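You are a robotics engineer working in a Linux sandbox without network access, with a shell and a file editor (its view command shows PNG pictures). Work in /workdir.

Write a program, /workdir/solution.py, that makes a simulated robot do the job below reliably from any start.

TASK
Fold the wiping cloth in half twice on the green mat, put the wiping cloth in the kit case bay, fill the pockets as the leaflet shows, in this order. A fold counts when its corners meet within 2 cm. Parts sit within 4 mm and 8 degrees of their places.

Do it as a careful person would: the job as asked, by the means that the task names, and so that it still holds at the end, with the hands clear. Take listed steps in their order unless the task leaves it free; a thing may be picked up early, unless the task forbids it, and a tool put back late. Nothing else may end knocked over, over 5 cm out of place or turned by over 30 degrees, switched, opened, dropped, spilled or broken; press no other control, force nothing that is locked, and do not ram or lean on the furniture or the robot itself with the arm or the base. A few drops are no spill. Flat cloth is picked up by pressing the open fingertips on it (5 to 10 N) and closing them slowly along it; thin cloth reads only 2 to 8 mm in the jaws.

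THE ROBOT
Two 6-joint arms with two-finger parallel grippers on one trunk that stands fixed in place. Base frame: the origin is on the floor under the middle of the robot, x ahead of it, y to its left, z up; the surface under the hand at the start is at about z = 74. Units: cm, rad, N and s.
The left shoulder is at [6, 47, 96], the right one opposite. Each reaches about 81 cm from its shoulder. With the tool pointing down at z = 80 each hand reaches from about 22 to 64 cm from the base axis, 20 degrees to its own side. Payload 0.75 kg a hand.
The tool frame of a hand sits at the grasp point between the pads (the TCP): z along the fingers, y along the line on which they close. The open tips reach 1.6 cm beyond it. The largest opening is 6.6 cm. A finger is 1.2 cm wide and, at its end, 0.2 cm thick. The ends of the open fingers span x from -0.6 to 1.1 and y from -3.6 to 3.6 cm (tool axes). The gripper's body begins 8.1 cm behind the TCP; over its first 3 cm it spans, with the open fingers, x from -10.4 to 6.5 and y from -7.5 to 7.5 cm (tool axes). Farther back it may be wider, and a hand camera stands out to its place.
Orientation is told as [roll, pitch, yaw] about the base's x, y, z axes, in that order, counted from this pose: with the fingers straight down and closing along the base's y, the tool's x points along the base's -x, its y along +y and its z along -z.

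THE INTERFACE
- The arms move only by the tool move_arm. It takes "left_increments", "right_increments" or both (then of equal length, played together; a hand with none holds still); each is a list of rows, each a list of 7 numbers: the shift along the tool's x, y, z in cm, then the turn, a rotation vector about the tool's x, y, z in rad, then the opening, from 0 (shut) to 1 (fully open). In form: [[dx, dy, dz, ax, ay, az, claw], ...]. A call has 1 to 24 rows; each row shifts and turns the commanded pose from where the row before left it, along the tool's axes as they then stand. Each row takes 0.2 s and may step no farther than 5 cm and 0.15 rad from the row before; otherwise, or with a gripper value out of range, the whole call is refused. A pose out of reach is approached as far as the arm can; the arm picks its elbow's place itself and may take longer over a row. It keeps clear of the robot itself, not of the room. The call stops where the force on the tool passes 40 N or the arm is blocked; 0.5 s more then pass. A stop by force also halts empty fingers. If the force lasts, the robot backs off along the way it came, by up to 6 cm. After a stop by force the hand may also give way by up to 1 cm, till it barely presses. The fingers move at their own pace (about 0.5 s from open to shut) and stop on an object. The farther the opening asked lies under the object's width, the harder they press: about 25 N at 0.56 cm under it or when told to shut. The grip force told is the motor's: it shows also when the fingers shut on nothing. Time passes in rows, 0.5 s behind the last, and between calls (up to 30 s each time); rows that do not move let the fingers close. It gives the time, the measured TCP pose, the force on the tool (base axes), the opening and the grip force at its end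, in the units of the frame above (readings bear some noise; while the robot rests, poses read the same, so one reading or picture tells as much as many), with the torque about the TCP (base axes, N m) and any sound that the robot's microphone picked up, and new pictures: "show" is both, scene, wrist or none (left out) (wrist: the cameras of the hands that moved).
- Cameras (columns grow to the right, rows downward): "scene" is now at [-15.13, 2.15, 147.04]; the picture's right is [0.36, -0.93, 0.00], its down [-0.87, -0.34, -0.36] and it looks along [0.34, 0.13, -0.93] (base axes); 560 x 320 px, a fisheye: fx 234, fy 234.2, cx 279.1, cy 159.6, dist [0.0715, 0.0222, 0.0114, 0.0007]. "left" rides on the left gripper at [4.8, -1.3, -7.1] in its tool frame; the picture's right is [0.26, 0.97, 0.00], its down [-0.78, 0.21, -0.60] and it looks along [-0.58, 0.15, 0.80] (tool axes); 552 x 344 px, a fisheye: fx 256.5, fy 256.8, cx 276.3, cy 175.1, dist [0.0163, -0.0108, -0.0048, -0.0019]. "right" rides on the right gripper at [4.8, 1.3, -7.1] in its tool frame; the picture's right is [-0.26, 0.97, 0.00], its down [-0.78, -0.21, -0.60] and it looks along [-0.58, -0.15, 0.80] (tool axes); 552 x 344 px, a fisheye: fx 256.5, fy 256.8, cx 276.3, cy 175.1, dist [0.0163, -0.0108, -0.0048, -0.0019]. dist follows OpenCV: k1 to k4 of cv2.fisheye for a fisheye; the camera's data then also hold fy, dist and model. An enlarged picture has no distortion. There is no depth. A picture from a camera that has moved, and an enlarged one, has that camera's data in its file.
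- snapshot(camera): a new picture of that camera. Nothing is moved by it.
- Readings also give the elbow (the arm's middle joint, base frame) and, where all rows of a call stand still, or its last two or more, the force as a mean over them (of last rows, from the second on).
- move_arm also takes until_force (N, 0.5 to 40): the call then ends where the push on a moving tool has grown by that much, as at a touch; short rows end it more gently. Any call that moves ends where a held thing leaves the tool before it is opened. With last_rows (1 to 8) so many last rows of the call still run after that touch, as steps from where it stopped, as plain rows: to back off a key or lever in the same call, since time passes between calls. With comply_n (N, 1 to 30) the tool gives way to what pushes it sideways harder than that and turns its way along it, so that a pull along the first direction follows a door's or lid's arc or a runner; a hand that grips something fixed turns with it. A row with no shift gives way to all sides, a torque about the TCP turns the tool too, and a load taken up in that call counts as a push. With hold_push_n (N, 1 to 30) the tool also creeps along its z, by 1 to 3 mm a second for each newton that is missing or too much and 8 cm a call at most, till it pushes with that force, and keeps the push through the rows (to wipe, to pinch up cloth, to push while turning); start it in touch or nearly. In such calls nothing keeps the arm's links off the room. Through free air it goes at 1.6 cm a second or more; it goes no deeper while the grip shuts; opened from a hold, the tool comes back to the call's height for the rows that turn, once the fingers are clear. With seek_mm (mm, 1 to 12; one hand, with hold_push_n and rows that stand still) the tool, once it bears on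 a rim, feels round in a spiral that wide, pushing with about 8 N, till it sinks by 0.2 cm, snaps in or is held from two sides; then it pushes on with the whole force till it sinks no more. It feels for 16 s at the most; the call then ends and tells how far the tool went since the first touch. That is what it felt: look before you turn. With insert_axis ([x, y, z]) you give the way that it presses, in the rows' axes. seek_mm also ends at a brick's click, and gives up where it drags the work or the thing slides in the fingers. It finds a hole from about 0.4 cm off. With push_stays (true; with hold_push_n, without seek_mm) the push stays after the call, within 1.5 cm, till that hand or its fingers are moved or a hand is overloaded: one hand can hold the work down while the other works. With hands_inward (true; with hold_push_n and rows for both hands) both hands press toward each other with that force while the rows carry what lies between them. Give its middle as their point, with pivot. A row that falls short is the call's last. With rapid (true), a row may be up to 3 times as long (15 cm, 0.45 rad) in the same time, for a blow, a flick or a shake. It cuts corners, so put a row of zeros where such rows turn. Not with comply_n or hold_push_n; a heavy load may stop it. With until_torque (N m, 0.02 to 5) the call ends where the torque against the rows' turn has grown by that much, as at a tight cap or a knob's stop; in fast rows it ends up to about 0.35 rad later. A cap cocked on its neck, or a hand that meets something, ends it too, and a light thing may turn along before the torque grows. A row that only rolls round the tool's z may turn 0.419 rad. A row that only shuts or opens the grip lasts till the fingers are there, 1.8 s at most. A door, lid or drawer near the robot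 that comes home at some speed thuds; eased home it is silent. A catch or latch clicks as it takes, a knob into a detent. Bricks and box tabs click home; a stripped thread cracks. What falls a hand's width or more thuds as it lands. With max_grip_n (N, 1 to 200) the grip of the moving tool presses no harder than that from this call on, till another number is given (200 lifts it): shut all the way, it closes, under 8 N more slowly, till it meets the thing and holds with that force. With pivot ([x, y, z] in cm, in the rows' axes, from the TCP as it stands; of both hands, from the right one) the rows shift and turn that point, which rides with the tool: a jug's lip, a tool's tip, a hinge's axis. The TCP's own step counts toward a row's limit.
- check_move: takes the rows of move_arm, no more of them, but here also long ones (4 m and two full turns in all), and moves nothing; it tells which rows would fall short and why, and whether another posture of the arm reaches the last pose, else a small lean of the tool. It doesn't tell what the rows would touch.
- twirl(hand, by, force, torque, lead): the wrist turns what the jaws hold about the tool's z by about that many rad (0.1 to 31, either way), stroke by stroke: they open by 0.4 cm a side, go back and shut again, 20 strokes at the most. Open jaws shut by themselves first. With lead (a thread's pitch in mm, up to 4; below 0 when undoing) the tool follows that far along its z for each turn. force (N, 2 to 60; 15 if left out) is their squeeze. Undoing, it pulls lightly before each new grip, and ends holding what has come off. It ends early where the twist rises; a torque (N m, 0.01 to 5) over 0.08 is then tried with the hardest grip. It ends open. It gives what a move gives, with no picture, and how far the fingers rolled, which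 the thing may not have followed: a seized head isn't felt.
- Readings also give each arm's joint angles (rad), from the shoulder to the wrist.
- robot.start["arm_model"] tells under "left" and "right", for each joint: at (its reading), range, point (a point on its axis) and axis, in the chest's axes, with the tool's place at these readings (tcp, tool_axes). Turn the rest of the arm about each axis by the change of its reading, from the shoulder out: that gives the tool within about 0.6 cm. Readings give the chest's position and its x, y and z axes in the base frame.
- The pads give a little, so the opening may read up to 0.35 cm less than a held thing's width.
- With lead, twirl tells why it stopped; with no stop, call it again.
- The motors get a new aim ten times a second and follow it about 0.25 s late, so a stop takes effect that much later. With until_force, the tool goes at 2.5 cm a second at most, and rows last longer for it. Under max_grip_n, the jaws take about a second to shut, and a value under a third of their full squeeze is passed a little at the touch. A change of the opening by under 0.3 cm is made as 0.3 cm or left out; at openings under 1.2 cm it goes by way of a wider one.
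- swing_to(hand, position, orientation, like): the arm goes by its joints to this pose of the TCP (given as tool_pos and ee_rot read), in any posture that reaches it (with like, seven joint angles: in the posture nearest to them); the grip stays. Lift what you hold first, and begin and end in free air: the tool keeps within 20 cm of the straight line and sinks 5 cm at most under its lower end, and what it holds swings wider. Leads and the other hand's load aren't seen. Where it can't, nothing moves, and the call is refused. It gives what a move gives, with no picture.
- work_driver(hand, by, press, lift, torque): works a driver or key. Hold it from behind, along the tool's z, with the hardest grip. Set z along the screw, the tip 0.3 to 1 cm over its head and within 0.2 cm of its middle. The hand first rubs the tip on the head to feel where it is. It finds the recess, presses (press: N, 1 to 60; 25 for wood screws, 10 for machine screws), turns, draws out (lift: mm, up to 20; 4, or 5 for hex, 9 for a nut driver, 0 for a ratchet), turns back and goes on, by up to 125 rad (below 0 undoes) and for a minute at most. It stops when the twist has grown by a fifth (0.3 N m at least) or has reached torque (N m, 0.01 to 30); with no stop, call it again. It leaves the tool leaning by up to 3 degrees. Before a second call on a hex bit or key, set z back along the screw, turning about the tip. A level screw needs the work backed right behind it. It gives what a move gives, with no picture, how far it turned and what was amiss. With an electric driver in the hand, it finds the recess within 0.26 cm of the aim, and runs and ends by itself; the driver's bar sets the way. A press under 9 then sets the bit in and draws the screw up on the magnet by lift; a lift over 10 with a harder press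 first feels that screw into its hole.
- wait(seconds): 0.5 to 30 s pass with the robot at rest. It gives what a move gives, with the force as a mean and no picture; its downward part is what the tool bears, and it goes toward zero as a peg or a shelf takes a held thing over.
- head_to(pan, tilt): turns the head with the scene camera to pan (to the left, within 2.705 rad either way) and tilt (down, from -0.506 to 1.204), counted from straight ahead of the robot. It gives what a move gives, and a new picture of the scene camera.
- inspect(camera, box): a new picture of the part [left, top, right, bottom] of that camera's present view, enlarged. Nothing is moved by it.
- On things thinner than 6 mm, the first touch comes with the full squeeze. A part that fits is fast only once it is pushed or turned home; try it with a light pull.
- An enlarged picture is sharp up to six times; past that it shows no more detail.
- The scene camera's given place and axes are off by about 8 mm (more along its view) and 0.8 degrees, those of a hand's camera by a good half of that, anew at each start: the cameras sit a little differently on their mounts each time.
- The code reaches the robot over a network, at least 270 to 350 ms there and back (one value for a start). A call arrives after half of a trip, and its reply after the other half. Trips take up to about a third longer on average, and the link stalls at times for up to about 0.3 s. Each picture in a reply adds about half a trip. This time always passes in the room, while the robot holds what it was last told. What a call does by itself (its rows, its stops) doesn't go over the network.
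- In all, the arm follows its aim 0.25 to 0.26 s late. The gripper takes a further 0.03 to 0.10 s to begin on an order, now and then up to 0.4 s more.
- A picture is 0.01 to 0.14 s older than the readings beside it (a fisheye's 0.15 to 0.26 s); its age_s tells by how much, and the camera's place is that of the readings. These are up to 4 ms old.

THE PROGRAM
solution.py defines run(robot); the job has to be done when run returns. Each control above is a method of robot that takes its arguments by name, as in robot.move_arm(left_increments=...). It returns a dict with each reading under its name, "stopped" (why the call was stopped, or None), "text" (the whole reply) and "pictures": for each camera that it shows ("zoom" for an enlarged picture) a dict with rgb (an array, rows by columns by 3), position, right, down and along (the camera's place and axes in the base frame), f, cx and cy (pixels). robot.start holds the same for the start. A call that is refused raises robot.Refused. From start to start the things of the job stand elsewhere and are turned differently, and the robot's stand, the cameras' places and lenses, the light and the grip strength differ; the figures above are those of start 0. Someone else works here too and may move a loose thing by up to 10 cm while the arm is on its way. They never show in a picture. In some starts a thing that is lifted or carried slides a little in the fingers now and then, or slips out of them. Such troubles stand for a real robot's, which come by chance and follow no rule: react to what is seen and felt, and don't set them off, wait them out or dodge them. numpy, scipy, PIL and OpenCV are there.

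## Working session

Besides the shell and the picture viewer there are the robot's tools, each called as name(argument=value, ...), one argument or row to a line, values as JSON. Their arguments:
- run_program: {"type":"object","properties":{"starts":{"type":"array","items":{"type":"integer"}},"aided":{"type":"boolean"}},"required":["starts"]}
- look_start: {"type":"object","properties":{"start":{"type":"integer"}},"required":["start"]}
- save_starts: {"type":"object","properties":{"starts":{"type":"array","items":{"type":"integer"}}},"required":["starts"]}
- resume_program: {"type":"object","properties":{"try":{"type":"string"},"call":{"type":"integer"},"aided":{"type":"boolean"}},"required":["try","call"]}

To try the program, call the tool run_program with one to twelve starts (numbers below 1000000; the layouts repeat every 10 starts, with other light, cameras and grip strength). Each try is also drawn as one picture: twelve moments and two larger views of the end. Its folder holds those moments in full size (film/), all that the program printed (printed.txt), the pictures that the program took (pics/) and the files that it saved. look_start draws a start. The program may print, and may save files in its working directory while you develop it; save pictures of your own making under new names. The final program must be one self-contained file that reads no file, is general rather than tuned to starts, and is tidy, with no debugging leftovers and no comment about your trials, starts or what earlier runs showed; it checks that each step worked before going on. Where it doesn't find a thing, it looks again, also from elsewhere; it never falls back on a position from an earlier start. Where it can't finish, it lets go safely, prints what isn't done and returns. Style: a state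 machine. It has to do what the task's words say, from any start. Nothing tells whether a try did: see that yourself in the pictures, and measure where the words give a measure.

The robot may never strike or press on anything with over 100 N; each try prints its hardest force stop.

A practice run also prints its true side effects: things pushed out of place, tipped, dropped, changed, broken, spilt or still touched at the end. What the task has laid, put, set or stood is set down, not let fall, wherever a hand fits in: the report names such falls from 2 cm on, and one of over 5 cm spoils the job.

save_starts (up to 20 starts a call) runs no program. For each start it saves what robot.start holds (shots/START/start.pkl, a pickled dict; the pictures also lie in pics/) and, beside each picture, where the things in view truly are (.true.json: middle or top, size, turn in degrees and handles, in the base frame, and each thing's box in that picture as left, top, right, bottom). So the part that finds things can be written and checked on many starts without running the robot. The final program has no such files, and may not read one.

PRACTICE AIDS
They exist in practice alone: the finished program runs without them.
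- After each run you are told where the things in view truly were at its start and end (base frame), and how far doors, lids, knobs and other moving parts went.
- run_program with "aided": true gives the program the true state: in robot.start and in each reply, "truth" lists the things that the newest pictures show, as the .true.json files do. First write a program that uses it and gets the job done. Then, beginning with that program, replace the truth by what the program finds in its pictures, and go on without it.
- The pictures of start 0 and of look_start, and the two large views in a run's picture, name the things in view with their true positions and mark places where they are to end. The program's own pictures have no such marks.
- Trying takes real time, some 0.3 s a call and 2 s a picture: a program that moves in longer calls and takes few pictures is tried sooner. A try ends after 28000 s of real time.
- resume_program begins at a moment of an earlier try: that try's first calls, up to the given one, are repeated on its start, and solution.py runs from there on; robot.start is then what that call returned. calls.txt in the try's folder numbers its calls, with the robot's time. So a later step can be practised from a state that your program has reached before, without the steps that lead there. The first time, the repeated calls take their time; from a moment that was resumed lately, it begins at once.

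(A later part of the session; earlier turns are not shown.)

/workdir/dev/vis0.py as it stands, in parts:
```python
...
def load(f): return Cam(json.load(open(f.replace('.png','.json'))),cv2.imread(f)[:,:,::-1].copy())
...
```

View /workdir/view/a.png

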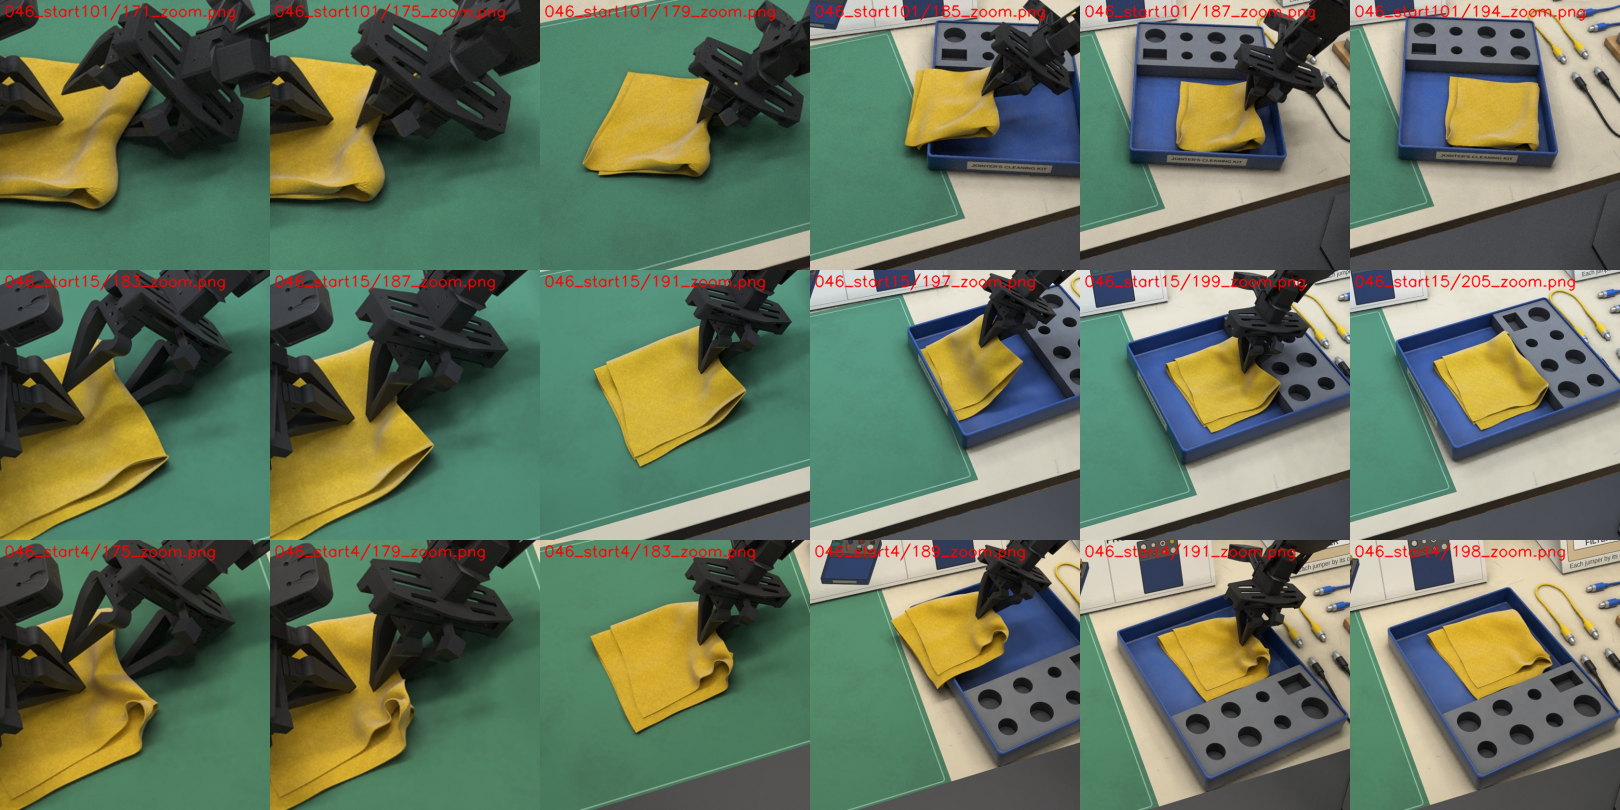

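```bash
cd /workdir; cat src/50_parts.py
```

```text
# ---------------------------------------------------------------- the parts and how they look

PALE, BLACK, GREY, GLASS = (190, 190, 185), (40, 40, 36), (102, 103, 103), (145, 168, 184)
GREEN, BLUE, TEAL = (37, 84, 40), (32, 52, 96), (39, 100, 101)
RED, BROWN, ORANGE, YELLOW = (108, 33, 28), (62, 43, 30), (140, 72, 29), (198, 168, 38)


class Part:
    """A stack of round layers (top, radius, rounding of its upper rim, colour), or a box of one layer.

    Its frame has the origin in the middle of its foot and z along its axis."""

    def __init__(self, name, pocket, hold, key, layers, sides=None):
        self.name, self.pocket, self.hold = name, np.array([*pocket, 0]), hold
        self.key, self.layers, self.sides, self.height = key, layers, sides, layers[-1][0]
        if sides:
            self.section, along = polygon_edges(rectangle(STILL, 0, *sides), 12)
            self.normals = np.cross(along, UP)
        else:
            self.section = self.normals = np.array([toward(angle) for angle in np.arange(48) * np.pi / 24])
        self.radius = layers[0][1] * norm(self.section).max()
        self.pose = None

    @property
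    def stands(self):
        return self.pose.R[2, 2] > 0.9

    def key_height(self):
        return next((low + layer[0]) / 2 for low, layer in self.spans() if layer[3] is self.key)

    def spans(self):
        return zip([0] + [layer[0] for layer in self.layers], self.layers)

    def width(self, direction):
        return np.ptp(self.section @ direction) * self.layers[0][1]

    def hull(self):
        """Points that enclose the part, in its frame."""
        return np.concatenate([self.section[::4] * self.layers[0][1] + UP * z for z in np.linspace(0, self.height, 5)])

    def hides(self, points, eye):
        """Which of these points of its own frame the part hides from the eye."""
        hidden = np.zeros(len(points), bool)
        for low, (top, radius, rounding, _) in self.spans():
            for z in np.linspace(low, top - rounding, 4):
                share = (z - points[:, 2]) / (eye[2] - points[:, 2])
                crossing = points + (eye - points) * share[:, None]
                inside = (crossing @ self.normals.T < radius * (self.section * self.normals).sum(1) - 0.06).all(1)
                hidden |= inside & (share > 1e-3) & (share < 1)
        return hidden

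    def outline(self, eye):
        """The edges that show from the eye, as points and tangents in the part's frame."""
        points, tangents = [], []

        def rim(ring, z, rounding, sign, shown):
            middle = ring - self.normals * rounding + UP * (z - sign * rounding)
            sight = unit(eye - middle)
            outward = unit(self.normals * abs(sight[:, 2:]) + sign * UP * abs((sight * self.normals).sum(1))[:, None])
            points.append((middle + outward * rounding)[shown])
            tangents.append(np.cross(UP, self.normals)[shown])

        for low, (top, radius, rounding, _) in self.spans():
            ring = self.section * radius
            facing = ((eye - ring) * self.normals).sum(1) > 0
            rim(ring, low, 0.0 if low else 0.08, -1, facing == (eye[2] > low))
            if rounding:
                rim(ring, top, rounding, 1, (facing != (eye[2] > top)) | bool(self.sides))
            for k in np.flatnonzero(facing != np.roll(facing, 1)):
                crease = np.linalg.lstsq(self.normals[[k - 1, k]], (ring * self.normals).sum(1)[[k - 1, k]], None)[0]
                heights = np.arange(low + 0.2, top - rounding, 0.35)
                points.append(crease + heights[:, None] * UP)
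                tangents.append(np.tile(UP, (len(heights), 1)))
        points, tangents = np.concatenate(points), np.concatenate(tangents)
        shown = ~self.hides(points, eye)
        return points[shown], tangents[shown]

    def surface(self, eye):
        """Points of the faces that show from the eye, with their colours and the share of the view that they fill."""
        points, colours, weights = [], [], []
        for low, (top, radius, _, colour) in self.spans():
            ring, normals = self.section[::3] * radius, self.normals[::3]
            heights = np.arange(low + 0.3, top, 0.7)
            faces = [(ring + UP * z, normals, 0.7 * norm(ring[1] - ring[0])) for z in heights]
            if top == self.height:
                faces += [(ring * share + UP * top, UP, share * norm(ring[1]) * 0.4 * norm(ring[1] - ring[0]))
                          for share in (0.4, 0.8)]
            for face, normal, area in faces:
                points.append(face)
                colours.append(np.tile(colour, (len(face), 1)))
                weights.append(area * np.clip((unit(eye - face) * normal).sum(1) - 0.25, 0, 1)
                               * (0.4 if colour is PALE else 1))
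        points, colours, weights = map(np.concatenate, (points, colours, weights))
        shown = (weights > 0) & ~self.hides(points, eye)
        return points[shown], colours[shown], weights[shown] / weights[shown].sum()


def kit_parts():
    """The parts in the order of the leaflet, with their pockets in the case's frame and the fingertips' height."""
    return [
        Part("air duster can", (-9.17, 12.6), 4.8, GREEN,
             [(3.32, 2.0, 0, GREEN), (7.1, 2.03, 0, GREEN), (7.7, 2.0, 0.25, GREEN), (9.6, 1.68, 0.15, PALE)]),
        Part("swab tube", (-2.96, 12.6), 4.8, BLUE,
             [(2.95, 1.2, 0, BLUE), (6.37, 1.23, 0, BLUE), (6.87, 1.2, 0, BLUE), (8.4, 1.24, 0.2, PALE)]),
        Part("solvent bottle", (3.06, 12.6), 4.0, RED,
             [(2.75, 1.7, 0, PALE), (5.85, 1.73, 0, RED), (6.4, 1.7, 0.25, PALE), (8.4, 0.9, 0.12, RED)]),
        Part("grease stick", (9.07, 12.6), 4.2, YELLOW,
             [(2.4, 1.35, 0, BROWN), (5.17, 1.38, 0, BROWN), (5.55, 1.35, 0, BROWN), (7.4, 1.39, 0.2, YELLOW)]),
        Part("wipes box", (-9.17, 7.18), 3.6, TEAL, [(5.8, 1.0, 0.08, TEAL)], (4.4, 2.8)),
        Part("ferrule cleaner", (-2.96, 7.18), 3.8, ORANGE, [(6.0, 1.0, 0.3, ORANGE), (8.0, 0.6, 0.12, GREY)]),
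        Part("eye loupe", (3.06, 7.18), 3.1, BLACK, [(4.8, 1.45, 0.3, BLACK), (5.1, 1.15, 0.08, GLASS)]),
        Part("dust cap pot", (9.07, 7.18), 3.1, RED,
             [(1.7, 1.75, 0, RED), (3.7, 1.78, 0, RED), (3.97, 1.75, 0, RED), (5.0, 1.79, 0.2, PALE)])]


def tone(rgb):
    """Two hues and a brightness, scaled by how much light and shade change them."""
    logs = np.log(np.asarray(rgb, np.float32) + 14)
    return np.stack([(logs[..., 0] - logs[..., 1]) / 0.28, (logs[..., 2] - logs[..., 1]) / 0.32,
                     logs.max(-1) / 0.55], -1)


def likeness(tones, colour):
    return np.exp(-((tones - tone(colour)) ** 2).sum(-1) / 2)


def placed(points, pose):
    return pose.p + points @ pose.R.T


def seen_from(pose, point):
    return (point - pose.p) @ pose.R


def relative(frame, pose):
    return Pose(seen_from(frame, pose.p), frame.R.T @ pose.R)


def composed(frame, pose):
    return Pose(placed(pose.p, frame), frame.R @ pose.R)


def shifts_within(reach, step, axes=(AHEAD, LEFT)):
    steps = np.arange(-round(reach / step), round(reach / step) + 1) * step
    return np.stack(np.meshgrid(*[steps] * len(axes)), -1).reshape(-1, len(axes)) @ np.array(axes)


class Matcher:
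    """Compares a picture with the looks of things at supposed poses."""

    def __init__(self, view, point, blur):
        self.view = view
        self.scale = norm(view.project(point + view.pose.R[:, 0] * 0.1) - view.project(point)) * 10
        self.roots = np.sqrt(cv2.GaussianBlur(view.rgb, (0, 0), 0.7))
        self.tones = tone(cv2.GaussianBlur(view.rgb, (0, 0), 1.0))
        sigma = max(1.0, blur * self.scale)
        soft = cv2.GaussianBlur(self.roots, (0, 0), sigma)
        self.slopes = np.stack(np.gradient(soft, axis=(1, 0)), -1) * sigma * 2.5

    def pick(self, image, points):
        pixels = np.rint(self.view.project(points)).astype(int)
        inside = ((pixels >= 0) & (pixels < image.shape[1::-1])).all(-1)
        pixels[~inside] = 0
        return image[pixels[..., 1], pixels[..., 0]], inside

    def normals(self, points, tangents):
        return unit(self.view.project(points + 0.02 * tangents) - self.view.project(points))[:, ::-1] * [1, -1]

    def edge_scores(self, points, tangents, shifts):
        """How well these edges show, from 0 to 1, under each shift."""
        normals = self.normals(points, tangents)
        slopes, inside = self.pick(self.slopes, points + shifts[:, None])
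        across = norm((slopes * normals[:, None]).sum(-1))
        along = norm((slopes * (normals[:, ::-1] * [1, -1])[:, None]).sum(-1))
        rise = np.maximum(across - 1.5 * along, 0)
        return np.where(inside, rise / (rise + 1.0), 0.3).mean(1)

    def search(self, part, poses, shifts):
        """The best score, from 0 to 1, and pose among these poses, each under all the shifts."""
        best = (0.0, poses[0])
        for pose in poses:
            eye = seen_from(pose, self.view.pose.p)
            points, colours, weights = part.surface(eye)
            tones, inside = self.pick(self.tones, placed(points, pose) + shifts[:, None])
            colour = np.where(inside, likeness(tones, colours), 0.3) @ weights
            likely = np.flatnonzero(colour >= 0.6 * colour.max())
            points, tangents = part.outline(eye)
            edges = self.edge_scores(placed(points, pose), tangents @ pose.R.T, shifts[likely])
            scores = np.sqrt(colour[likely] * edges)
            if scores.max() > best[0]:
                best = (scores.max(), Pose(pose.p + shifts[likely[scores.argmax()]], pose.R))
        return best

    def trace(self, points, tangents, reach):
        """The nearest clear edge across each model edge: its pixel, its normal and a weight that is 0 for none."""
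        pixels, normals = self.view.project(points), self.normals(points, tangents)
        span = max(2.0, reach * self.scale)
        offsets = np.arange(-span - 3, span + 3.1, 0.5)
        grid = (pixels[:, None] + normals[:, None] * offsets[:, None]).astype(np.float32)
        strips = cv2.remap(self.roots, grid[..., 0], grid[..., 1], cv2.INTER_LINEAR, borderMode=cv2.BORDER_REPLICATE)
        rise = norm(ndimage.gaussian_filter1d(strips, 2, axis=1, order=1)) * 7
        peaks = (rise == ndimage.maximum_filter1d(rise, 5, axis=1)) & (abs(offsets) <= span)
        best = np.argmax(peaks * np.sqrt(rise) * np.exp(-(offsets / span) ** 2), 1)
        before, peak, after = (rise[np.arange(len(points)), best + k] for k in (-1, 0, 1))
        offset = offsets[best] + 0.25 * (before - after) / np.minimum(before - 2 * peak + after, -1e-9)
        inside = ((pixels > 3) & (pixels < np.array(self.roots.shape[1::-1]) - 4)).all(1)
        return pixels + normals * offset[:, None], normals, np.clip(peak - 0.3, 0, 1) * inside * (best > 0)

    def refine(self, outline, pose, freedoms, reaches=(0.25, 0.12, 0.06)):
        """Fits a pose to the picture's edges. Returns it with the share of the outline that agrees.

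        outline(pose) gives points and tangents in the thing's frame. A freedom is a shift and a turn, as large as
        may be expected."""
        freedoms = np.array(freedoms, float)
        moved = lambda x: Pose(pose.p + x @ freedoms[:, :3], turn(x @ freedoms[:, 3:]) @ pose.R)
        unknowns = np.zeros(len(freedoms))
        for reach in reaches:
            now = moved(unknowns)
            points, tangents = outline(now)
            edges, normals, weights = self.trace(placed(points, now), tangents @ now.R.T, reach)
            misses = lambda x: ((self.view.project(placed(points, moved(x))) - edges) * normals).sum(1)
            slack = max(0.6, reach * self.scale / 4)
            soften = lambda miss: weights * np.sign(miss) * np.sqrt(np.log1p((miss / slack) ** 2))
            unknowns = least_squares(lambda x: np.r_[soften(misses(x)), x], unknowns, max_nfev=10).x
        return moved(unknowns), np.mean((weights > 0.1) & (abs(misses(unknowns)) < 2 * slack))

    def fit(self, part, pose, freedoms):
        return self.refine(lambda now: part.outline(seen_from(now, self.view.pose.p)), pose, freedoms)


def sliding(shift, spin, rise=0.0):
    """The freedoms of a thing that stands on a level face."""
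    return np.diag([shift, shift, rise, 0, 0, spin])[[0, 1, 2, 5]]


def standing(part, point):
    """The poses to try for a part that stands at this point."""
    return [Pose(at(point, TABLE), rz(yaw)) for yaw in np.arange(0, np.pi, np.pi / 14 if part.sides else np.pi)]


def laid(part, point, yaw, roll=0.0):
    """The pose of a part that lies with its key layer over this point and its top toward yaw."""
    R = rz(yaw) @ ry(np.pi / 2) @ rz(roll)
    return Pose(at(point, TABLE + part.width(R[2]) / 2) - R[:, 2] * part.key_height(), R)


def lying(part, point):
    """The poses to try for a part that lies at this point."""
    if part.sides:
        return [laid(part, point, yaw, roll) for yaw in np.arange(14) * np.pi / 14 for roll in (0, np.pi / 2)]
    return [laid(part, point, yaw) for yaw in np.arange(28) * np.pi / 14]


def spot_part(matcher, part, grid, poses_at):
    """The best few (score, pose) for a part, from the patches of its key colour within this level grid."""
    height = placed(UP * part.key_height(), poses_at(part, STILL)[0])[2] - TABLE
    tones, inside = matcher.pick(matcher.tones, grid + UP * height)
    step = norm(grid[1, 0] - grid[0, 0])
    alike = likeness(tones, part.key) * inside
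    patches = ndimage.gaussian_filter(alike, 0.8 / step) - ndimage.gaussian_filter(alike, 3.0 / step)
    peaks = np.argwhere((patches == ndimage.maximum_filter(patches, int(3 / step))) & (patches > 0.08))
    found = [matcher.search(part, poses_at(part, grid[i, j]), shifts_within(3, 0.3))
             for i, j in sorted(peaks, key=lambda peak: -patches[tuple(peak)])[:8]]
    return sorted(found, key=lambda each: -each[0])


# ---------------------------------------------------------------- the case

Bay = namedtuple("Bay", "centre entry to_edge to_wall")


class Case:
    """The kit case. Its frame has the origin under its middle and y toward the foam."""

    WIDTH, LENGTH, RIM, WALL, FOAM, FOAM_EDGE, DEPTH, PLAY = 25.6, 32.4, 4.0, 0.5, 3.6, 4.1, 2.4, 0.1
    BAY_CENTRE, BAY_SIDES = np.array([0.0, -5.9, 0.0]), np.array([24.4, 19.4, 0.0])

    def __init__(self, parts):
        self.parts, self.empty = parts, list(parts)
        self.pose = self.home = None

    def seat(self, part):
        """The pose of the part in its pocket."""
        return composed(self.pose, Pose(part.pocket + UP * (self.FOAM - self.DEPTH), np.eye(3)))

    def contents(self):
        return [(part, self.seat(part)) for part in self.parts if part not in self.empty]

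    def bay(self):
        """The bay's middle, the way into it from the mat, and how far its edge and the case's wall lie before it."""
        entry = max((*self.pose.R.T[:2], *-self.pose.R.T[:2]), key=lambda axis: axis @ -LEFT)
        centre, entry = at(placed(self.BAY_CENTRE, self.pose), 0), toward(heading(entry))
        return Bay(centre, entry, abs(entry @ self.pose.R) @ self.BAY_SIDES / 2,
                   ((centre - self.corners(0)) @ entry).max())

    def mouth(self, part):
        """The middle of the part's pocket at the top of the foam."""
        return placed(part.pocket + UP * self.FOAM, self.pose)

    def corners(self, z):
        return placed(rectangle(UP * z, 0, self.WIDTH, self.LENGTH), self.pose)

    def outline(self):
        """The mouths of the empty pockets and the foam's edge, as points and tangents in the case's frame."""
        points = [part.pocket + part.section * part.layers[0][1] + part.normals * self.PLAY for part in self.empty]
        tangents = [np.cross(UP, part.normals) for part in self.empty]
        points.append(np.linspace([-11, self.FOAM_EDGE, 0], [11, self.FOAM_EDGE, 0], 40))
        tangents.append(np.tile(AHEAD, (40, 1)))
        return np.concatenate(points) + UP * self.FOAM, np.concatenate(tangents)

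    def spot(self, view, centre):
        """The rough pose at which the blue rim runs round the foam and the bay."""
        step = 0.5
        grid = level_grid(at(centre, TABLE + self.RIM), 0, 80, 80, step)
        blue = sample(cv2.GaussianBlur(blue_mask(view).astype(np.float32), (0, 0), 2), view.project(grid))
        window = level_grid(STILL, 0, 46, 46, step)
        best = (-np.inf, None)
        for yaw in np.arange(0, 2 * np.pi, 0.04):
            x, y, _ = np.moveaxis(window @ rz(yaw), -1, 0)
            outside = np.maximum(abs(x) - self.WIDTH / 2, abs(y) - self.LENGTH / 2)
            pattern = np.select([abs(outside + 0.3) < 0.5, (outside < -1) & (y > self.FOAM_EDGE + 0.5), outside < -1,
                                 (outside > 0.7) & (outside < 2.2)], [1.0, -0.3, 0.05, -0.15])
            scores = cv2.matchTemplate(blue, pattern.astype(np.float32), cv2.TM_CCORR)
            if scores.max() > best[0]:
                i, j = np.array(np.unravel_index(scores.argmax(), scores.shape)) + len(window) // 2
                best = (scores.max(), Pose(at(grid[i, j], TABLE), rz(yaw)))
        return best[1]
```

```bash
cd /workdir; cat src/60_grips.py src/70_moves.py
```

```text
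# ---------------------------------------------------------------- planning grips

class Block:
    """A convex obstacle, bounded by planes that are given as outward normals and points on them."""

    def __init__(self, normals, points):
        self.normals = unit(normals)
        self.offsets = (self.normals * points).sum(1)

    def distance(self, points):
        return (points @ self.normals.T - self.offsets).max(-1).min()


def part_block(part, pose):
    normals = np.r_[part.normals[::4], [UP, -UP]] @ pose.R.T
    return Block(normals, placed(np.r_[part.section[::4] * part.layers[0][1], [UP * part.height, STILL]], pose))


def case_block(case):
    corners = case.corners(case.RIM)
    return Block(np.r_[np.cross(np.roll(corners, -1, 0) - corners, UP), [UP]], np.r_[corners, corners[:1]])


def room_blocks(case):
    """The wall on the left, the robot's stand, and the cards that stand behind the mat and the case."""
    card = [-1.0, 0.0, 0.36]
    corners = case.corners(0)
    return [Block([-LEFT], [[0, 73, 0]]), Block([AHEAD, UP], [[18, 0, 83]]),
            Block([card, LEFT, -LEFT], [[63, 12, TABLE]] * 2 + [[0, corners[:, 1].max() + 12, 0]]),
            Block([card, LEFT], [[max(61, corners[:, 0].max()), 12, TABLE]])]


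def box_points(low, high):
    axes = [np.linspace(a, b, int((b - a) / 2) + 2) for a, b in zip(low, high)]
    return np.stack(np.meshgrid(*axes), -1).reshape(-1, 3)


def hand_points(arm, gap):
    """Points that fill the fingers, the crossbar, the camera, its mount and the wrist, in the tool's frame."""
    fingers = [(x * min(0.6 + 0.4 * back, 3.4), side * (gap / 2 + y * min(0.25 + 0.4 * back, 2.6)), TIP - back)
               for back in range(10) for x in (-1, -0.4, 0.4, 1) for y in (0, 1) for side in (-1, 1)]
    return np.concatenate([fingers, box_points((-2.2, -7.5, -10), (2.2, 7.5, -7.6)),
                           box_points((3, -1.3, -10.5), (6.5, 1.3, -7.1)) - LEFT * arm.side * 1.3,
                           box_points((-10.4, -2.6, -15), (-3, 2.6, -9.5)), box_points((-3.5, -3, -21), (4, 3, -11))])


def clearance(points, pose, blocks):
    points = placed(points, pose)
    return min(block.distance(points) for block in blocks)


def between(begin, end, count=8):
    spin = turn_of(end.R @ begin.R.T)
    return [Pose(begin.p + (end.p - begin.p) * t, turn(spin * t) @ begin.R) for t in np.linspace(0, 1, count)]


def grip_on(part, yaw, lean):
    """The tool's pose in the part's frame, with the fingers closing square to its axis."""
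    R = tilt(toward(yaw), lean) @ rz(yaw) @ TOOL_DOWN
    beyond_axis = 1.0 if part.stands else min(1.0, part.width(part.pose.R[2]) / 2 - 0.45)
    return Pose(UP * (part.hold + 1.0) - R[:, 2] * (TIP - beyond_axis), R)


def backed(pose, height=SAFE_HEIGHT):
    """The pose drawn back along the fingers until their tips are at this height."""
    return Pose(pose.p + pose.R[:, 2] * ((height - pose.p[2]) / pose.R[2, 2] - TIP), pose.R)


def grip_options(arm, part, pose, yaws, lean, spare, blocks):
    """The (cost, yaw, tool pose) of each usable grip on the part at this pose, the best first."""
    options = []
    for yaw in yaws:
        tool = composed(pose, grip_on(part, yaw, lean))
        if tool.R[2, 2] > -0.55 or abs(tool.R[2, 1]) > 0.1:
            continue
        margin = min(arm.margin(each) for each in (tool, raised(tool, 11), backed(tool)))
        if margin < 0.02:
            continue
        points = hand_points(arm, min(part.width(toward(yaw + np.pi / 2)) + spare, FULL_GAP))
        room = min(clearance(points, each, blocks) for each in between(tool, backed(tool), 4) + [raised(tool, 4)])
        if room > 0.4 and placed(points, tool)[:, 2].min() > TABLE + 0.1:
            wrist = arm.inverse(tool)[3:]
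            options.append((2 / min(room, 3) + 0.05 / min(margin, 0.25) + 0.15 * norm(wrist[::2]), yaw, tool))
    return sorted(options, key=lambda option: option[0])


def carrying_path(arm, part, grip, begin, end, blocks):
    """The lowest clear way for a held part from one tool pose to another, straight or by a bend; or None."""
    points = np.r_[hand_points(arm, 2 * part.radius), seen_from(grip, part.hull())]
    for bend in (0, 10):
        for lift in range(4, 16):
            path = between(raised(begin, lift), raised(end, max(3, lift + begin.p[2] - end.p[2])), 12)
            path = [Pose(p - toward(arm.bearing(p)) * bend * np.sin(t), R)
                    for t, (p, R) in zip(np.linspace(0, np.pi, 12), path)]
            angles = np.array([arm.inverse(pose) for pose in path])
            if min(arm.margin(pose) for pose in path) < 0 or abs(np.diff(angles, axis=0)).max() > 0.7:
                break
            rooms = [clearance(points, pose, blocks) for pose in path]
            if min(rooms[1:-1]) > min(2.5, rooms[0], rooms[-1]) and min(rooms) > 1.5:
                return path
    return None


Transfer = namedtuple("Transfer", "arm part grip end path")


def plan_transfer(arm, part, target, blocks, rim=()):
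    """A grip that suits the part both where it is and at the target, with the way between; or None."""
    plans = []
    for lean in (0.0, 0.1, 0.2, 0.3, 0.4, 0.5, 0.6, 0.7, 0.78, 0.86, 0.94, 1.25, np.pi / 2):
        for yaws in ([(0, np.pi), (np.pi / 2, -np.pi / 2)] if part.sides else [np.arange(24) * np.pi / 12]):
            takes = grip_options(arm, part, part.pose, yaws, lean, TAKING_ROOM, [*blocks, *rim])
            puts = grip_options(arm, part, target, yaws, lean, LEAVING_ROOM, blocks) if takes else []
            plans += [(take[0] + put[0] + 2 * lean, grip_on(part, take[1], lean), take[2], put[2])
                      for take in takes[:6] for put in puts[:6]]
        if plans and min(plan[0] for plan in plans) < 2 * lean + 2:
            break
    for _, grip, begin, end in sorted(plans, key=lambda plan: plan[0])[:40]:
        path = carrying_path(arm, part, grip, begin, end, [*blocks, *rim])
        if path:
            return Transfer(arm, part, grip, end, path)
    return None


# ---------------------------------------------------------------- finding parts and pockets

def silhouette(view, part, pose):
    mask = np.zeros(view.rgb.shape[:2], np.uint8)
    cv2.fillConvexPoly(mask, cv2.convexHull(view.project(placed(part.hull(), pose)).astype(np.int32)), 1)
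    return mask > 0


def find_parts(view, grid, parts, poses_at, known):
    """Looks for these parts on this patch of the table, beside the known (part, pose) pairs.

    Sets the poses of those that it finds, and returns them."""
    matcher = Matcher(view, grid.mean((0, 1)), 0.15)
    candidates = [(score, part, pose) for part in parts for score, pose in spot_part(matcher, part, grid, poses_at)]
    found, taken = [], np.zeros(view.rgb.shape[:2], bool)
    for part, pose in known:
        taken |= silhouette(view, part, pose)
    for score, part, pose in sorted(candidates, key=lambda each: -each[0]):
        mask = silhouette(view, part, pose)
        if score > 0.42 and part not in found and (mask & taken).sum() < 0.6 * mask.sum():
            part.pose = matcher.fit(part, pose, sliding(0.4, 0.2))[0]
            note('   found', part.name, poses_at.__name__, round(score, 2), part.pose.p) if len(parts) < 3 else 0  # dev
            found.append(part)
            taken |= mask
    return found


def view_of(rig, grid, arm=None):
    """An enlarged picture of this patch of the table and of what stands on it."""
    corners = grid[[0, 0, -1, -1], [0, -1, 0, -1]]
    return rig.zoom(np.r_[corners, corners + UP * 10], arm)


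def find_case(rig, case):
    """Finds the case with the scene camera."""
    for pan, centre, span in ((-0.3, [46, -33], 52), (-0.6, [46, -38], 70)):
        centre = at(centre, TABLE)
        rig.aim_head(pan)
        view = rig.zoom(rectangle(centre + UP * 2, 0, span, span))
        case.pose = case.spot(view, centre)
        matcher = Matcher(view, centre, 0.1)
        if fit_case(matcher, case, [], sliding(1.0, 0.05), (0.9, 0.5, 0.25, 0.12)) > 0.6:
            return matcher
    raise Trouble("the kit case is not in view")


def fit_case(matcher, case, covers, freedoms, reaches):
    """Fits the case's pose to the edges that its contents and these (part, pose) pairs leave in view."""
    points, tangents = case.outline()
    world, eye = placed(points, case.pose), matcher.view.pose.p
    shown = matcher.pick(matcher.roots, world)[1]
    for part, pose in case.contents() + covers:
        shown &= ~part.hides(seen_from(pose, world) * [0.85, 0.85, 1], seen_from(pose, eye))
    require(shown.sum() > 8, "the pockets are not in view")
    case.pose, agreement = matcher.refine(lambda _: (points[shown], tangents[shown]), case.pose, freedoms, reaches)
    return agreement


def sight(rig, arm, part):
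    """Measures a resting part's pose with the hand's camera."""
    view = rig.zoom(np.concatenate(placed(part.hull(), part.pose) + shifts_within(2, 2)[:, None]), arm)
    middle = placed(UP * part.hold, part.pose)
    matcher = Matcher(view, middle, 0.08)
    turns = np.linspace(-0.3, 0.3, 7) if part.sides or not part.stands else [0.0]
    poses = [Pose(middle + rz(yaw) @ (part.pose.p - middle), rz(yaw) @ part.pose.R) for yaw in turns]
    score, pose = matcher.search(part, poses, shifts_within(2, 0.12))
    pose, agreement = matcher.fit(part, pose, sliding(0.5, 0.2, 0.3))
    mark(rig, 'sight', part, score, agreement, pose.p - part.pose.p)  # dev
    require(score > 0.36 and agreement > 0.35, f"the {part.name} is not where it was seen")
    part.pose = pose


def pose_in_hand(view, tool, part, held):
    """The part's pose in the tool's frame, as this picture from the hand's camera shows it."""
    matcher, coarse = Matcher(view, tool.p, 0.04), Matcher(view, tool.p, 0.1)

    def fitted(start):
        pose, agreement = matcher.refine(lambda now: part.outline(seen_from(now, view.pose.p)), start,
                                         np.diag([0.3, 0.3, 0.3, 0.05, 0.05, 0.05]), (0.4, 0.25, 0.12, 0.06))
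        return matcher.search(part, [pose], STILL[None])[0] + agreement / 2, pose

    score, pose = fitted(composed(tool, held))
    scores = [score]  # dev
    for angle, shift, good in ((0.24, 0.9, np.inf), (0.7, 2.2, 0.85)):
        if score < good:
            poses = [composed(Pose(tool.p, tool.R @ ry(each)), held) for each in np.linspace(-angle, angle, 11)]
            other = fitted(coarse.search(part, poses, shifts_within(shift, shift / 10, tool.R.T[::2]))[1])
            scores.append(other[0])  # dev
            if other[0] > score + 0.05:
                score, pose = other
    new = relative(tool, pose); note('   held', np.round(scores, 2), new.p, new.p - held.p, np.degrees(turn_of(new.R @ held.R.T)))  # dev
    return relative(tool, pose)


# ---------------------------------------------------------------- handling parts

def rest(rig, arm):
    """Takes the hand up and to its own side, out of the way of the other hand and of the scene camera."""
    rig.move({arm: arm.swing(arm.upright([26, 60 * arm.side, 102], 0.3 * arm.side))})


def inverted(pose):
    return relative(pose, Pose(STILL, np.eye(3)))


class Grasp:
    """A part in a hand, from the picking up to the letting go."""

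    def __init__(self, rig, transfer):
        self.rig, self.transfer, self.arm, self.part = rig, transfer, transfer.arm, transfer.part
        self.width = self.part.width(unit(at(transfer.grip.R[:, 1], 0)))
        self.held = None

    @property
    def pose(self):
        """Where the part is."""
        return composed(self.arm.pose, self.held)

    @property
    def holds(self):
        return self.held is not None and self.arm.opening == 0 and abs(self.arm.gap - self.width) < 0.6

    def move(self, path, step, still=1):
        self.rig.move({self.arm: path}, step, still)
        require(self.held is None or self.holds, f"the {self.part.name} slipped from the fingers")

    def tool_for(self, pose):
        return composed(pose, inverted(self.held))

    def look(self, also=()):
        """Measures how the part sits in the fingers. Returns the picture, which shows these points too."""
        view = self.rig.zoom(np.array([*placed(self.part.hull() * [1.7, 1.7, 1.2] - UP * 1.2, self.pose), *also]),
                             self.arm)
        mark(self.rig, 'held', self.part)  # dev
        self.held = pose_in_hand(view, self.arm.tool_in(view), self.part, self.held)
        keep(self.rig, held=self.held)  # dev
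        return view

    def take(self):
        rig, arm, part = self.rig, self.arm, self.part
        tool = lambda: composed(part.pose, self.transfer.grip)
        top = placed(part.hull(), part.pose)[:, 2].max()
        rig.move({arm: arm.swing(backed(tool(), SAFE_HEIGHT + 5)) + [backed(tool())]}, still=2,
                 opening=min(self.width + TAKING_ROOM, FULL_GAP))
        sight(rig, arm, part)
        self.move([backed(tool(), top + 2)], 2, still=2)
        if top + 3.5 < SAFE_HEIGHT:
            sight(rig, arm, part)
        self.move([backed(tool(), top + 0.3)], 1)
        self.move([tool()], 1)
        rig.settle({arm: tool()}, 0.25, 2)
        rig.grip([arm], [self.width + 0.6, 0, 0, 0], may_stop=True)
        held = relative(arm.pose, part.pose)
        self.held = Pose(held.p * [1, 0, 1], held.R)
        note('   gap', arm.gap, round(self.width, 2), (arm.pose.p - tool().p) @ tool().R)  # dev
        require(self.holds, f"the fingers missed the {part.name}")

    def carry(self):
        path = self.transfer.path
        self.move(path[:1], 1.5)
        self.rig.settle({self.arm: path[0]}, 1, 1)
        self.look()
        self.move(path[1:], 2.5, still=2)

    def release(self, room):
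        arm = self.arm
        opening = min(self.width + room, FULL_GAP)
        self.held = None
        self.rig.grip([arm], [min(self.width + 0.45, opening), opening, opening], may_stop=True)
        self.move([backed(arm.pose, max(SAFE_HEIGHT, arm.tip[2]))], 1.2, still=0)
        self.move([backed(arm.pose, max(SAFE_HEIGHT + 6, arm.tip[2]))], 4, still=0)

    def set_down(self, spot):
        """Lowers the part until it stands, or lies, at this spot, and lets go."""
        self.look()
        R = self.pose.R
        rest_axis = np.argmax(abs(R[2])) if self.part.sides or R[2, 2] > 0.7 else None
        up = unit(at(R[2], 0)) if rest_axis is None else np.eye(3)[rest_axis] * np.sign(R[2, rest_axis])
        R = turn(np.cross(R @ up, UP)) @ R
        goal = Pose(at(spot, TABLE - (self.part.hull() @ R[2]).min()), R)
        for height, step in ((1.6, 1.5), (0.7, 0.5), (0.2, 0.3)):
            self.move([raised(self.tool_for(goal), height)], step)
        self.rig.grip([self.arm], [0.0] * 6, hold_push_n=2, **downward([self.arm]))
        note('   down', self.pose.p - goal.p, np.degrees(turn_of(self.pose.R @ R.T)))  # dev
        require(self.pose.p[2] < goal.p[2] + 1.0, f"the {self.part.name} does not come down on the mat")
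        self.part.pose = Pose(at(self.pose.p, goal.p[2]), R)
        self.release(TAKING_ROOM)


class Insertion:
    """Brings a held part into its pocket, by the hand's camera and then by feel."""

    def __init__(self, grasp, case):
        self.grasp, self.case, self.rig, self.arm, self.part = grasp, case, grasp.rig, grasp.arm, grasp.part
        yaw = heading(relative(case.pose, grasp.pose).R[:, 0])
        self.yaw = np.round(yaw / np.pi) * np.pi if self.part.sides else yaw

    @property
    def mouth(self):
        return self.case.mouth(self.part)

    @property
    def height(self):
        """How far the part's foot is above the foam."""
        return (self.grasp.pose.p - self.mouth)[2]

    def fit_pocket(self, view, shift, spin, reaches):
        lever = self.mouth - self.case.pose.p
        freedoms = ([np.r_[np.cross(lever, axis), axis] for axis in np.diag([0.01, 0.01, spin])]
                    + [np.r_[axis, STILL] for axis in np.eye(3) * shift])
        covers = [(self.part, composed(self.arm.tool_in(view), self.grasp.held))]
        before = self.mouth  # dev
        agreement = fit_case(Matcher(view, self.mouth, reaches[0] / 10), self.case, covers, freedoms, reaches)
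        keep(self.rig, held=self.grasp.held, case=self.case.pose); mark(self.rig, 'pocket', self.part, agreement, self.mouth - before, 'miss', self.grasp.pose.p - self.mouth)  # dev
        require(agreement > 0.3, f"the pocket of the {self.part.name} is not in view")

    def look(self):
        view = self.grasp.look(rectangle(self.mouth, heading(self.case.pose.R[:, 0]), 13, 13))
        self.fit_pocket(view, 0.3, 0.02, (0.4, 0.2, 0.1, 0.06))

    def hover(self, height, aside, step):
        """Holds the part upright over its pocket. Coming from one side keeps the joints' friction the same."""
        foot = self.mouth + UP * height + left_of(toward(self.arm.bearing(self.mouth))) * aside
        self.grasp.move([self.grasp.tool_for(Pose(foot, self.case.pose.R @ rz(self.yaw)))], step, still=2)

    def miss(self):
        return at(self.mouth - toward(self.arm.bearing(self.mouth)) * 0.05 - self.grasp.pose.p, 0)

    def centre(self, height, step=0.4):
        pose = self.arm.pose
        self.grasp.move([Pose(pose.p + self.miss() + UP * (height - self.height), pose.R)], step, still=2)
        note('   centre', height, -self.miss(), round(self.height, 2))  # dev

    def push(self, force, rows, **options):
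        self.rig.grip([self.arm], [0.0] * rows, hold_push_n=force, may_stop=True, **downward([self.arm]), **options)
        note('   push', force, options, -self.miss(), round(self.height, 2), self.arm.force)  # dev

    def enter(self):
        """One try to get the foot into the pocket. True if it sank in."""
        self.hover(4.5, 1.0, 1.5)
        self.hover(2.2, 0.35, 0.8)
        self.look()
        self.hover(1.4, 0.12, 0.5)
        self.centre(0.9)
        self.centre(0.6)
        self.look()
        for height in (0.45, 0.35, 0.25, 0.15):
            self.centre(height)
            if norm(self.miss()) < 0.05:
                break
        self.centre(-0.8, 0.25)
        if self.height > -0.45:
            self.push(3, 5)
        if self.height > -0.6:
            self.push(6, 4, seek_mm=4)
        for _ in range(4):
            before = self.height
            self.push(5, 8)
            if self.height > before - 0.1 or self.height < 0.1 - self.case.DEPTH:
                break
        self.grasp.look()
        note('   in', -self.miss(), round(self.height, 2))  # dev
        return self.height < 0.6 - self.case.DEPTH

    def restore_case(self):
        """Draws the case back by the seated part, as far as the feeling round has dragged it from its place."""
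        self.case.pose = Pose(self.case.pose.p - self.miss(), self.case.pose.R)
        drift = at(self.mouth - placed(self.part.pocket, self.case.home), 0)
        if norm(drift) > 1.0:
            pose = self.arm.pose
            self.grasp.move([Pose(pose.p - unit(drift) * min(norm(drift), 2.0), pose.R)], 0.3, still=2)
            self.case.pose = Pose(self.case.pose.p + at(self.arm.pose.p - pose.p, 0), self.case.pose.R)
            self.push(4, 5)
            note('   drift', drift, self.arm.pose.p - pose.p)  # dev

    def run(self):
        self.fit_pocket(self.rig.snapshot(self.arm), 0.7, 0.03, (0.9, 0.5, 0.25, 0.12))
        require(any(self.enter() for _ in range(3)), f"the {self.part.name} does not go into its pocket")
        self.restore_case()
        self.case.empty.remove(self.part)
        self.grasp.release(LEAVING_ROOM)
```

```bash
cd /workdir; cat dev/kp.py dev/dry.py dev/k.py; ls shots | tr '\n' ' '; ls shots/0 shots/0/pics; python3 -c "
import json,glob
f=glob.glob('/workdir/shots/1/pics/*scene*.true.json')[0]
T=json.load(open(f)); T=T if isinstance(T,list) else T.get('things',T)
for t in T[:30]: print({k:t[k] for k in t if k in ('name','centre','yaw')})"; grep -n "def main" -A30 dev/p1.py | cut -c1-200 | head -40
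```

```text
exec(open('/workdir/dev/dry.py').read())
import json,glob,traceback
for no in map(int,sys.argv[1:]):
    T={}
    for f in sorted(glob.glob(f'/workdir/shots/{no}/pics/*.true.json')):
        d=json.load(open(f)); T.update({t['name']:t for t in (d if isinstance(d,list) else d['things'])})
    rig,bad=dry(no,None); G['TRUTH'].update(T); G['Rig']=lambda r:rig; G['note']=lambda *a:None; G['keep']=lambda *a,**k:None
    rig.zoom=rig.snapshot=lambda *a:rig.right.whole; rig.aim_head=lambda *a:None; G['survey']=lambda r:np.array(T['green mat']['top'])*[1,1,0]
    def fp(rig,ps,*a):
        for p in ps: p.pose=Pose(at(T[p.name]['centre'],74),rz(np.radians(T[p.name]['yaw'])))
        return list(ps)
    def fc(rig,C,*a): C.pose=Pose(at(T['kit case']['centre'],74),rz(np.radians(T['kit case']['yaw'])))
    G['find_parts']=fp; G['find_case']=fc; G['fit_case']=lambda *a:1.; G['Matcher']=lambda *a:None
    def si(rig,arm,part): si.p=part; return True
    G['sight']=si; G['held_pose']=lambda rig,arm,part,held,w=1:(held,None)
    play0=rig.play
    def play(rows,**o):
        if 'hold_push_n' in o and rig.right in rows: rows={rig.right:[(-UP*1.6,STILL,0.)]}
        r=play0(rows,**o)
        for a in rows:
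            if a.opening==0: a.gap=si.p.width(unit(at(si.p.pose.R.T@a.pose.R[:,1],0))) if a.gap<1 and not hasattr(a,'w') else a.w; a.w=a.gap
            elif hasattr(a,'w'): del a.w
        return r
    rig.play=play
    try: G['main'](None)
    except Exception: print(no,traceback.format_exc()[-500:])
    seen=set()
    for b in bad:
        if (b[0],b[1]//4) not in seen: print(no,b); seen.add((b[0],b[1]//4))
"kinematic dry run of solution.py with a fake robot and a fake cloth"
import pickle,sys,os,json,glob,traceback,numpy as np
os.makedirs('/tmp/dry',exist_ok=True); os.chdir('/tmp/dry')
G={}; exec(open('/workdir/solution.py').read(),G); globals().update(G)
LIM=np.array([[-3.05,3.05],[-1.8,1.22],[.04,3.1],[-3.05,3.05],[-1.83,2.19],[-3.05,3.05]])
def margin(a,g):
    q=a.inverse(g); return min((q-LIM[:,0]).min(),(LIM[:,1]-q).min(),(q[4]-.2),(60.3-norm(g.p-g.R[:,2]*a.HAND-a.shoulder))/10)
def world(no):
    T={}
    for f in sorted(glob.glob(f'/workdir/shots/{no}/pics/*.true.json')):
        d=json.load(open(f)); T.update({t['name']:t for t in (d if isinstance(d,list) else d['things'])})
    return T
Rig0=Rig
def dry(no):
    st=pickle.load(open('/workdir/shots/%d/start.pkl'%(no%10),'rb'))
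    class F:
        start=st; log=[]
        class Refused(Exception): pass
    rig=Rig0(F()); rig.F=F; bad=[]
    def play(rows,**o):
        for a,rs in rows.items():
            p,R=a.read
            for s,w,g in rs:
                q0=a.inverse(Pose(p,R)); p,R=p+s,turn(w)@R; m=margin(a,Pose(p,R))
                who=[f.name for f in traceback.extract_stack()[-6:-1]]
                if m<.02 or norm(s)>4.9 or norm(w)>.149 or g>6.6 or abs(a.inverse(Pose(p,R))-q0).max()>1: bad.append((a.name,len(F.log),who[-4:],p.round(0).tolist(),a.inverse(Pose(p,R)).round(1).tolist(),round(norm(s),1),round(norm(w),2)))
            a.read=Pose(p,R); a.aim=R; a.opening=g; a.gap=max(g,.4)
        F.log.append(1); return True
    rig.play=play; rig.zoom=rig.snapshot=lambda *a:rig.right.whole; rig.aim_head=lambda *a:None; G['Rig']=lambda r:rig; G['note']=lambda *a:None; G['keep']=lambda *a,**k:None
    return rig,bad
def show(no,bad):
    seen=set()
    for b in bad:
        if (b[0],b[1]//4) not in seen: print(no,b); seen.add((b[0],b[1]//4))
exec(open('/workdir/dev/dry.py').read())
Cloth0=Cloth; O=dict(OPT); F0={k:G[k] for k in('fold_by_hanging','slide_strip','fold_by_turning','twist','draw_into_bay')}
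def fake(centre,l,w,yaw=0):
    c=Cloth0.__new__(Cloth0); c.points=level_grid(at(centre,0),yaw,l,w,.2).reshape(-1,3); c.centre=at(centre,0); c.length,c.width,c.yaw,c.area=max(l,w),min(l,w),yaw,l*w; return c
for no in range(10):
  T=world(no)
  for v in map(int,sys.argv[1:]):
    rig,bad=dry(no); G['NO']=no+10*v; G['OPT'].update(O); G['TRUTH'].update(T); C=np.array(T['wiping cloth']['own_corners'])
    S={'c':fake(C.mean(0),32.3,32.3,heading(C[2]-C[1]))}
    G['calibrate']=lambda r:at(T['green mat']['top'],74); G['Cloth']=lambda *a,**k:S['c']; G['find_mouth']=lambda r,e,a:(e,2.)
    def fc(rig,K): K.pose=Pose(at(T['kit case']['centre'],74),rz(np.radians(T['kit case']['yaw'])))
    G['find_case']=fc
    def wrapf(k,f):
        def g(rig,*a): F0[k](rig,*a); S['c']=f(*a)
        G[k]=g
    wrapf('fold_by_hanging',lambda c,y:fake([40.8,y],16,32)); wrapf('slide_strip',lambda c,s,g:fake(g,32,16))
    def ft(rig,c):
        F0['fold_by_turning'].__globals__['Cloth']=lambda r,p,span,**k:c if span==40 else fake([55-.4*c.centre[1]-8,c.centre[1]],16,16)
        F0['fold_by_turning'](rig,c); G['Cloth']=lambda *a,**k:S['c']; S['c']=fake([55-.4*c.centre[1]-8,c.centre[1]],16,16)
    G['fold_by_turning']=ft
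    wrapf('twist',lambda c,g,a:fake(g,16,16,a)); wrapf('draw_into_bay',lambda c,b:fake(b.centre,16,16,heading(b.entry)))
    try: G['main'](rig.F())
    except Exception: print(no,v,traceback.format_exc()[-400:])
    show(G['NO'],bad)
0 1 10 11 12 13 14 15 16 17 18 19 2 3 4 5 6 7 8 9 shots/0:
pics
start.pkl

shots/0/pics:
000_left.json
000_left.png
000_left.true.json
000_right.json
000_right.png
000_right.true.json
000_scene.json
000_scene.png
000_scene.true.json
{'name': 'wiping cloth', 'centre': [48.6, -0.1, 74.1]}
{'name': 'green mat', 'yaw': -90.0}
{'name': 'kit case bay', 'yaw': -110.0}
{'name': 'kit case', 'centre': [46.9, -36.6, 76.0], 'yaw': -110.0}
{'name': 'air duster can', 'centre': [58.2, 45.7, 78.8], 'yaw': 67.0}
{'name': 'swab tube', 'centre': [27.6, 26.1, 78.2], 'yaw': 11.0}
{'name': 'solvent bottle', 'centre': [38.5, 38.1, 78.2], 'yaw': -166.0}
{'name': 'grease stick', 'centre': [49.1, 36.4, 77.7], 'yaw': -159.0}
{'name': 'wipes box', 'centre': [48.0, 29.0, 76.9], 'yaw': 17.0}
{'name': 'ferrule cleaner', 'centre': [68.4, 27.1, 78.0], 'yaw': -70.0}
{'name': 'eye loupe', 'centre': [55.3, 38.1, 76.5], 'yaw': -148.0}
{'name': 'dust cap pot', 'centre': [63.0, 27.1, 76.5], 'yaw': -57.0}
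62:def main(robot):
63-    rig=Rig(robot); mat=survey(rig); L,R=rig.arms; parts=kit_parts(); case=Case(parts); seated=[]; left=list(parts); res=[]
64-    rest(rig,L); rest(rig,R)
65-    rig.aim_head(-.3,.8); note('case',find_case(rig,case,[]),case.pose.p,TRUTH['kit case']['centre'])
66-    rig.aim_head(.6,.8)
67-    for part in parts:
68-        found=find_parts(rig,left,np.array([49,40,74.]),62,46); mark(rig,'scene',part,len(found),len(left))
69-        if part not in found: res.append('unseen'); left.remove(part); continue
70-        note('   seen',part.pose.p,*tr(part)); left.remove(part)
71-        for o in seated: o.pose=composed(case.pose,Pose(o.pocket+UP*case.FLOOR,np.eye(3)))
72-        blocks=[part_block(o) for o in parts if o is not part and o.pose]+room_blocks(case)
73-        S=np.array([34,0,74.]); S=Pose(S,rz(R.bearing(S)+np.pi/2))
74-        plan=plan_transfer(L,part,S,blocks,[case_block(case)])
75-        if not plan: res.append('noplan'); continue
76-        held=take(rig,L,part,plan.grip)
77-        if not held: res.append('noL'); release(rig,L,6.6); rest(rig,L); continue
78-        rig.move({L:[plan.path[0]]},1.5,still=1); rig.settle({L:plan.path[0]},1,1)
79-        held,_=held_pose(rig,L,part,held); keep(rig,held=held)
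80-        ok=rig.move({L:plan.path[1:]},2.5,still=1)
81-        if L.gap<1: res.append('lostL'); rig.snapshot(L); release(rig,L,6.6); rest(rig,L); continue
82-        held,_=held_pose(rig,L,part,held); keep(rig,held=held)
83-        set_down(rig,L,part,held,plan.end); rest(rig,L)
84-        goal=composed(case.pose,Pose(part.pocket+UP*case.FLOOR,np.eye(3)))
85-        plan=plan_transfer(R,part,goal,blocks,[case_block(case)])
86-        if not plan: res.append('noplanR'); break
87-        held=take(rig,R,part,plan.grip); note('   staged',*tr(part))
88-        if not held: res.append('noR'); release(rig,R,6.6); rest(rig,R); continue
89-        rig.move({R:[plan.path[0]]},1.5,still=1); rig.settle({R:plan.path[0]},1,1)
90-        held,_=held_pose(rig,R,part,held); keep(rig,held=held)
91-        rig.move({R:plan.path[1:]},2.5,still=2)
92-        if R.gap<1: res.append('lostR'); rig.snapshot(R); release(rig,R,6.6); rest(rig,R); continue
```

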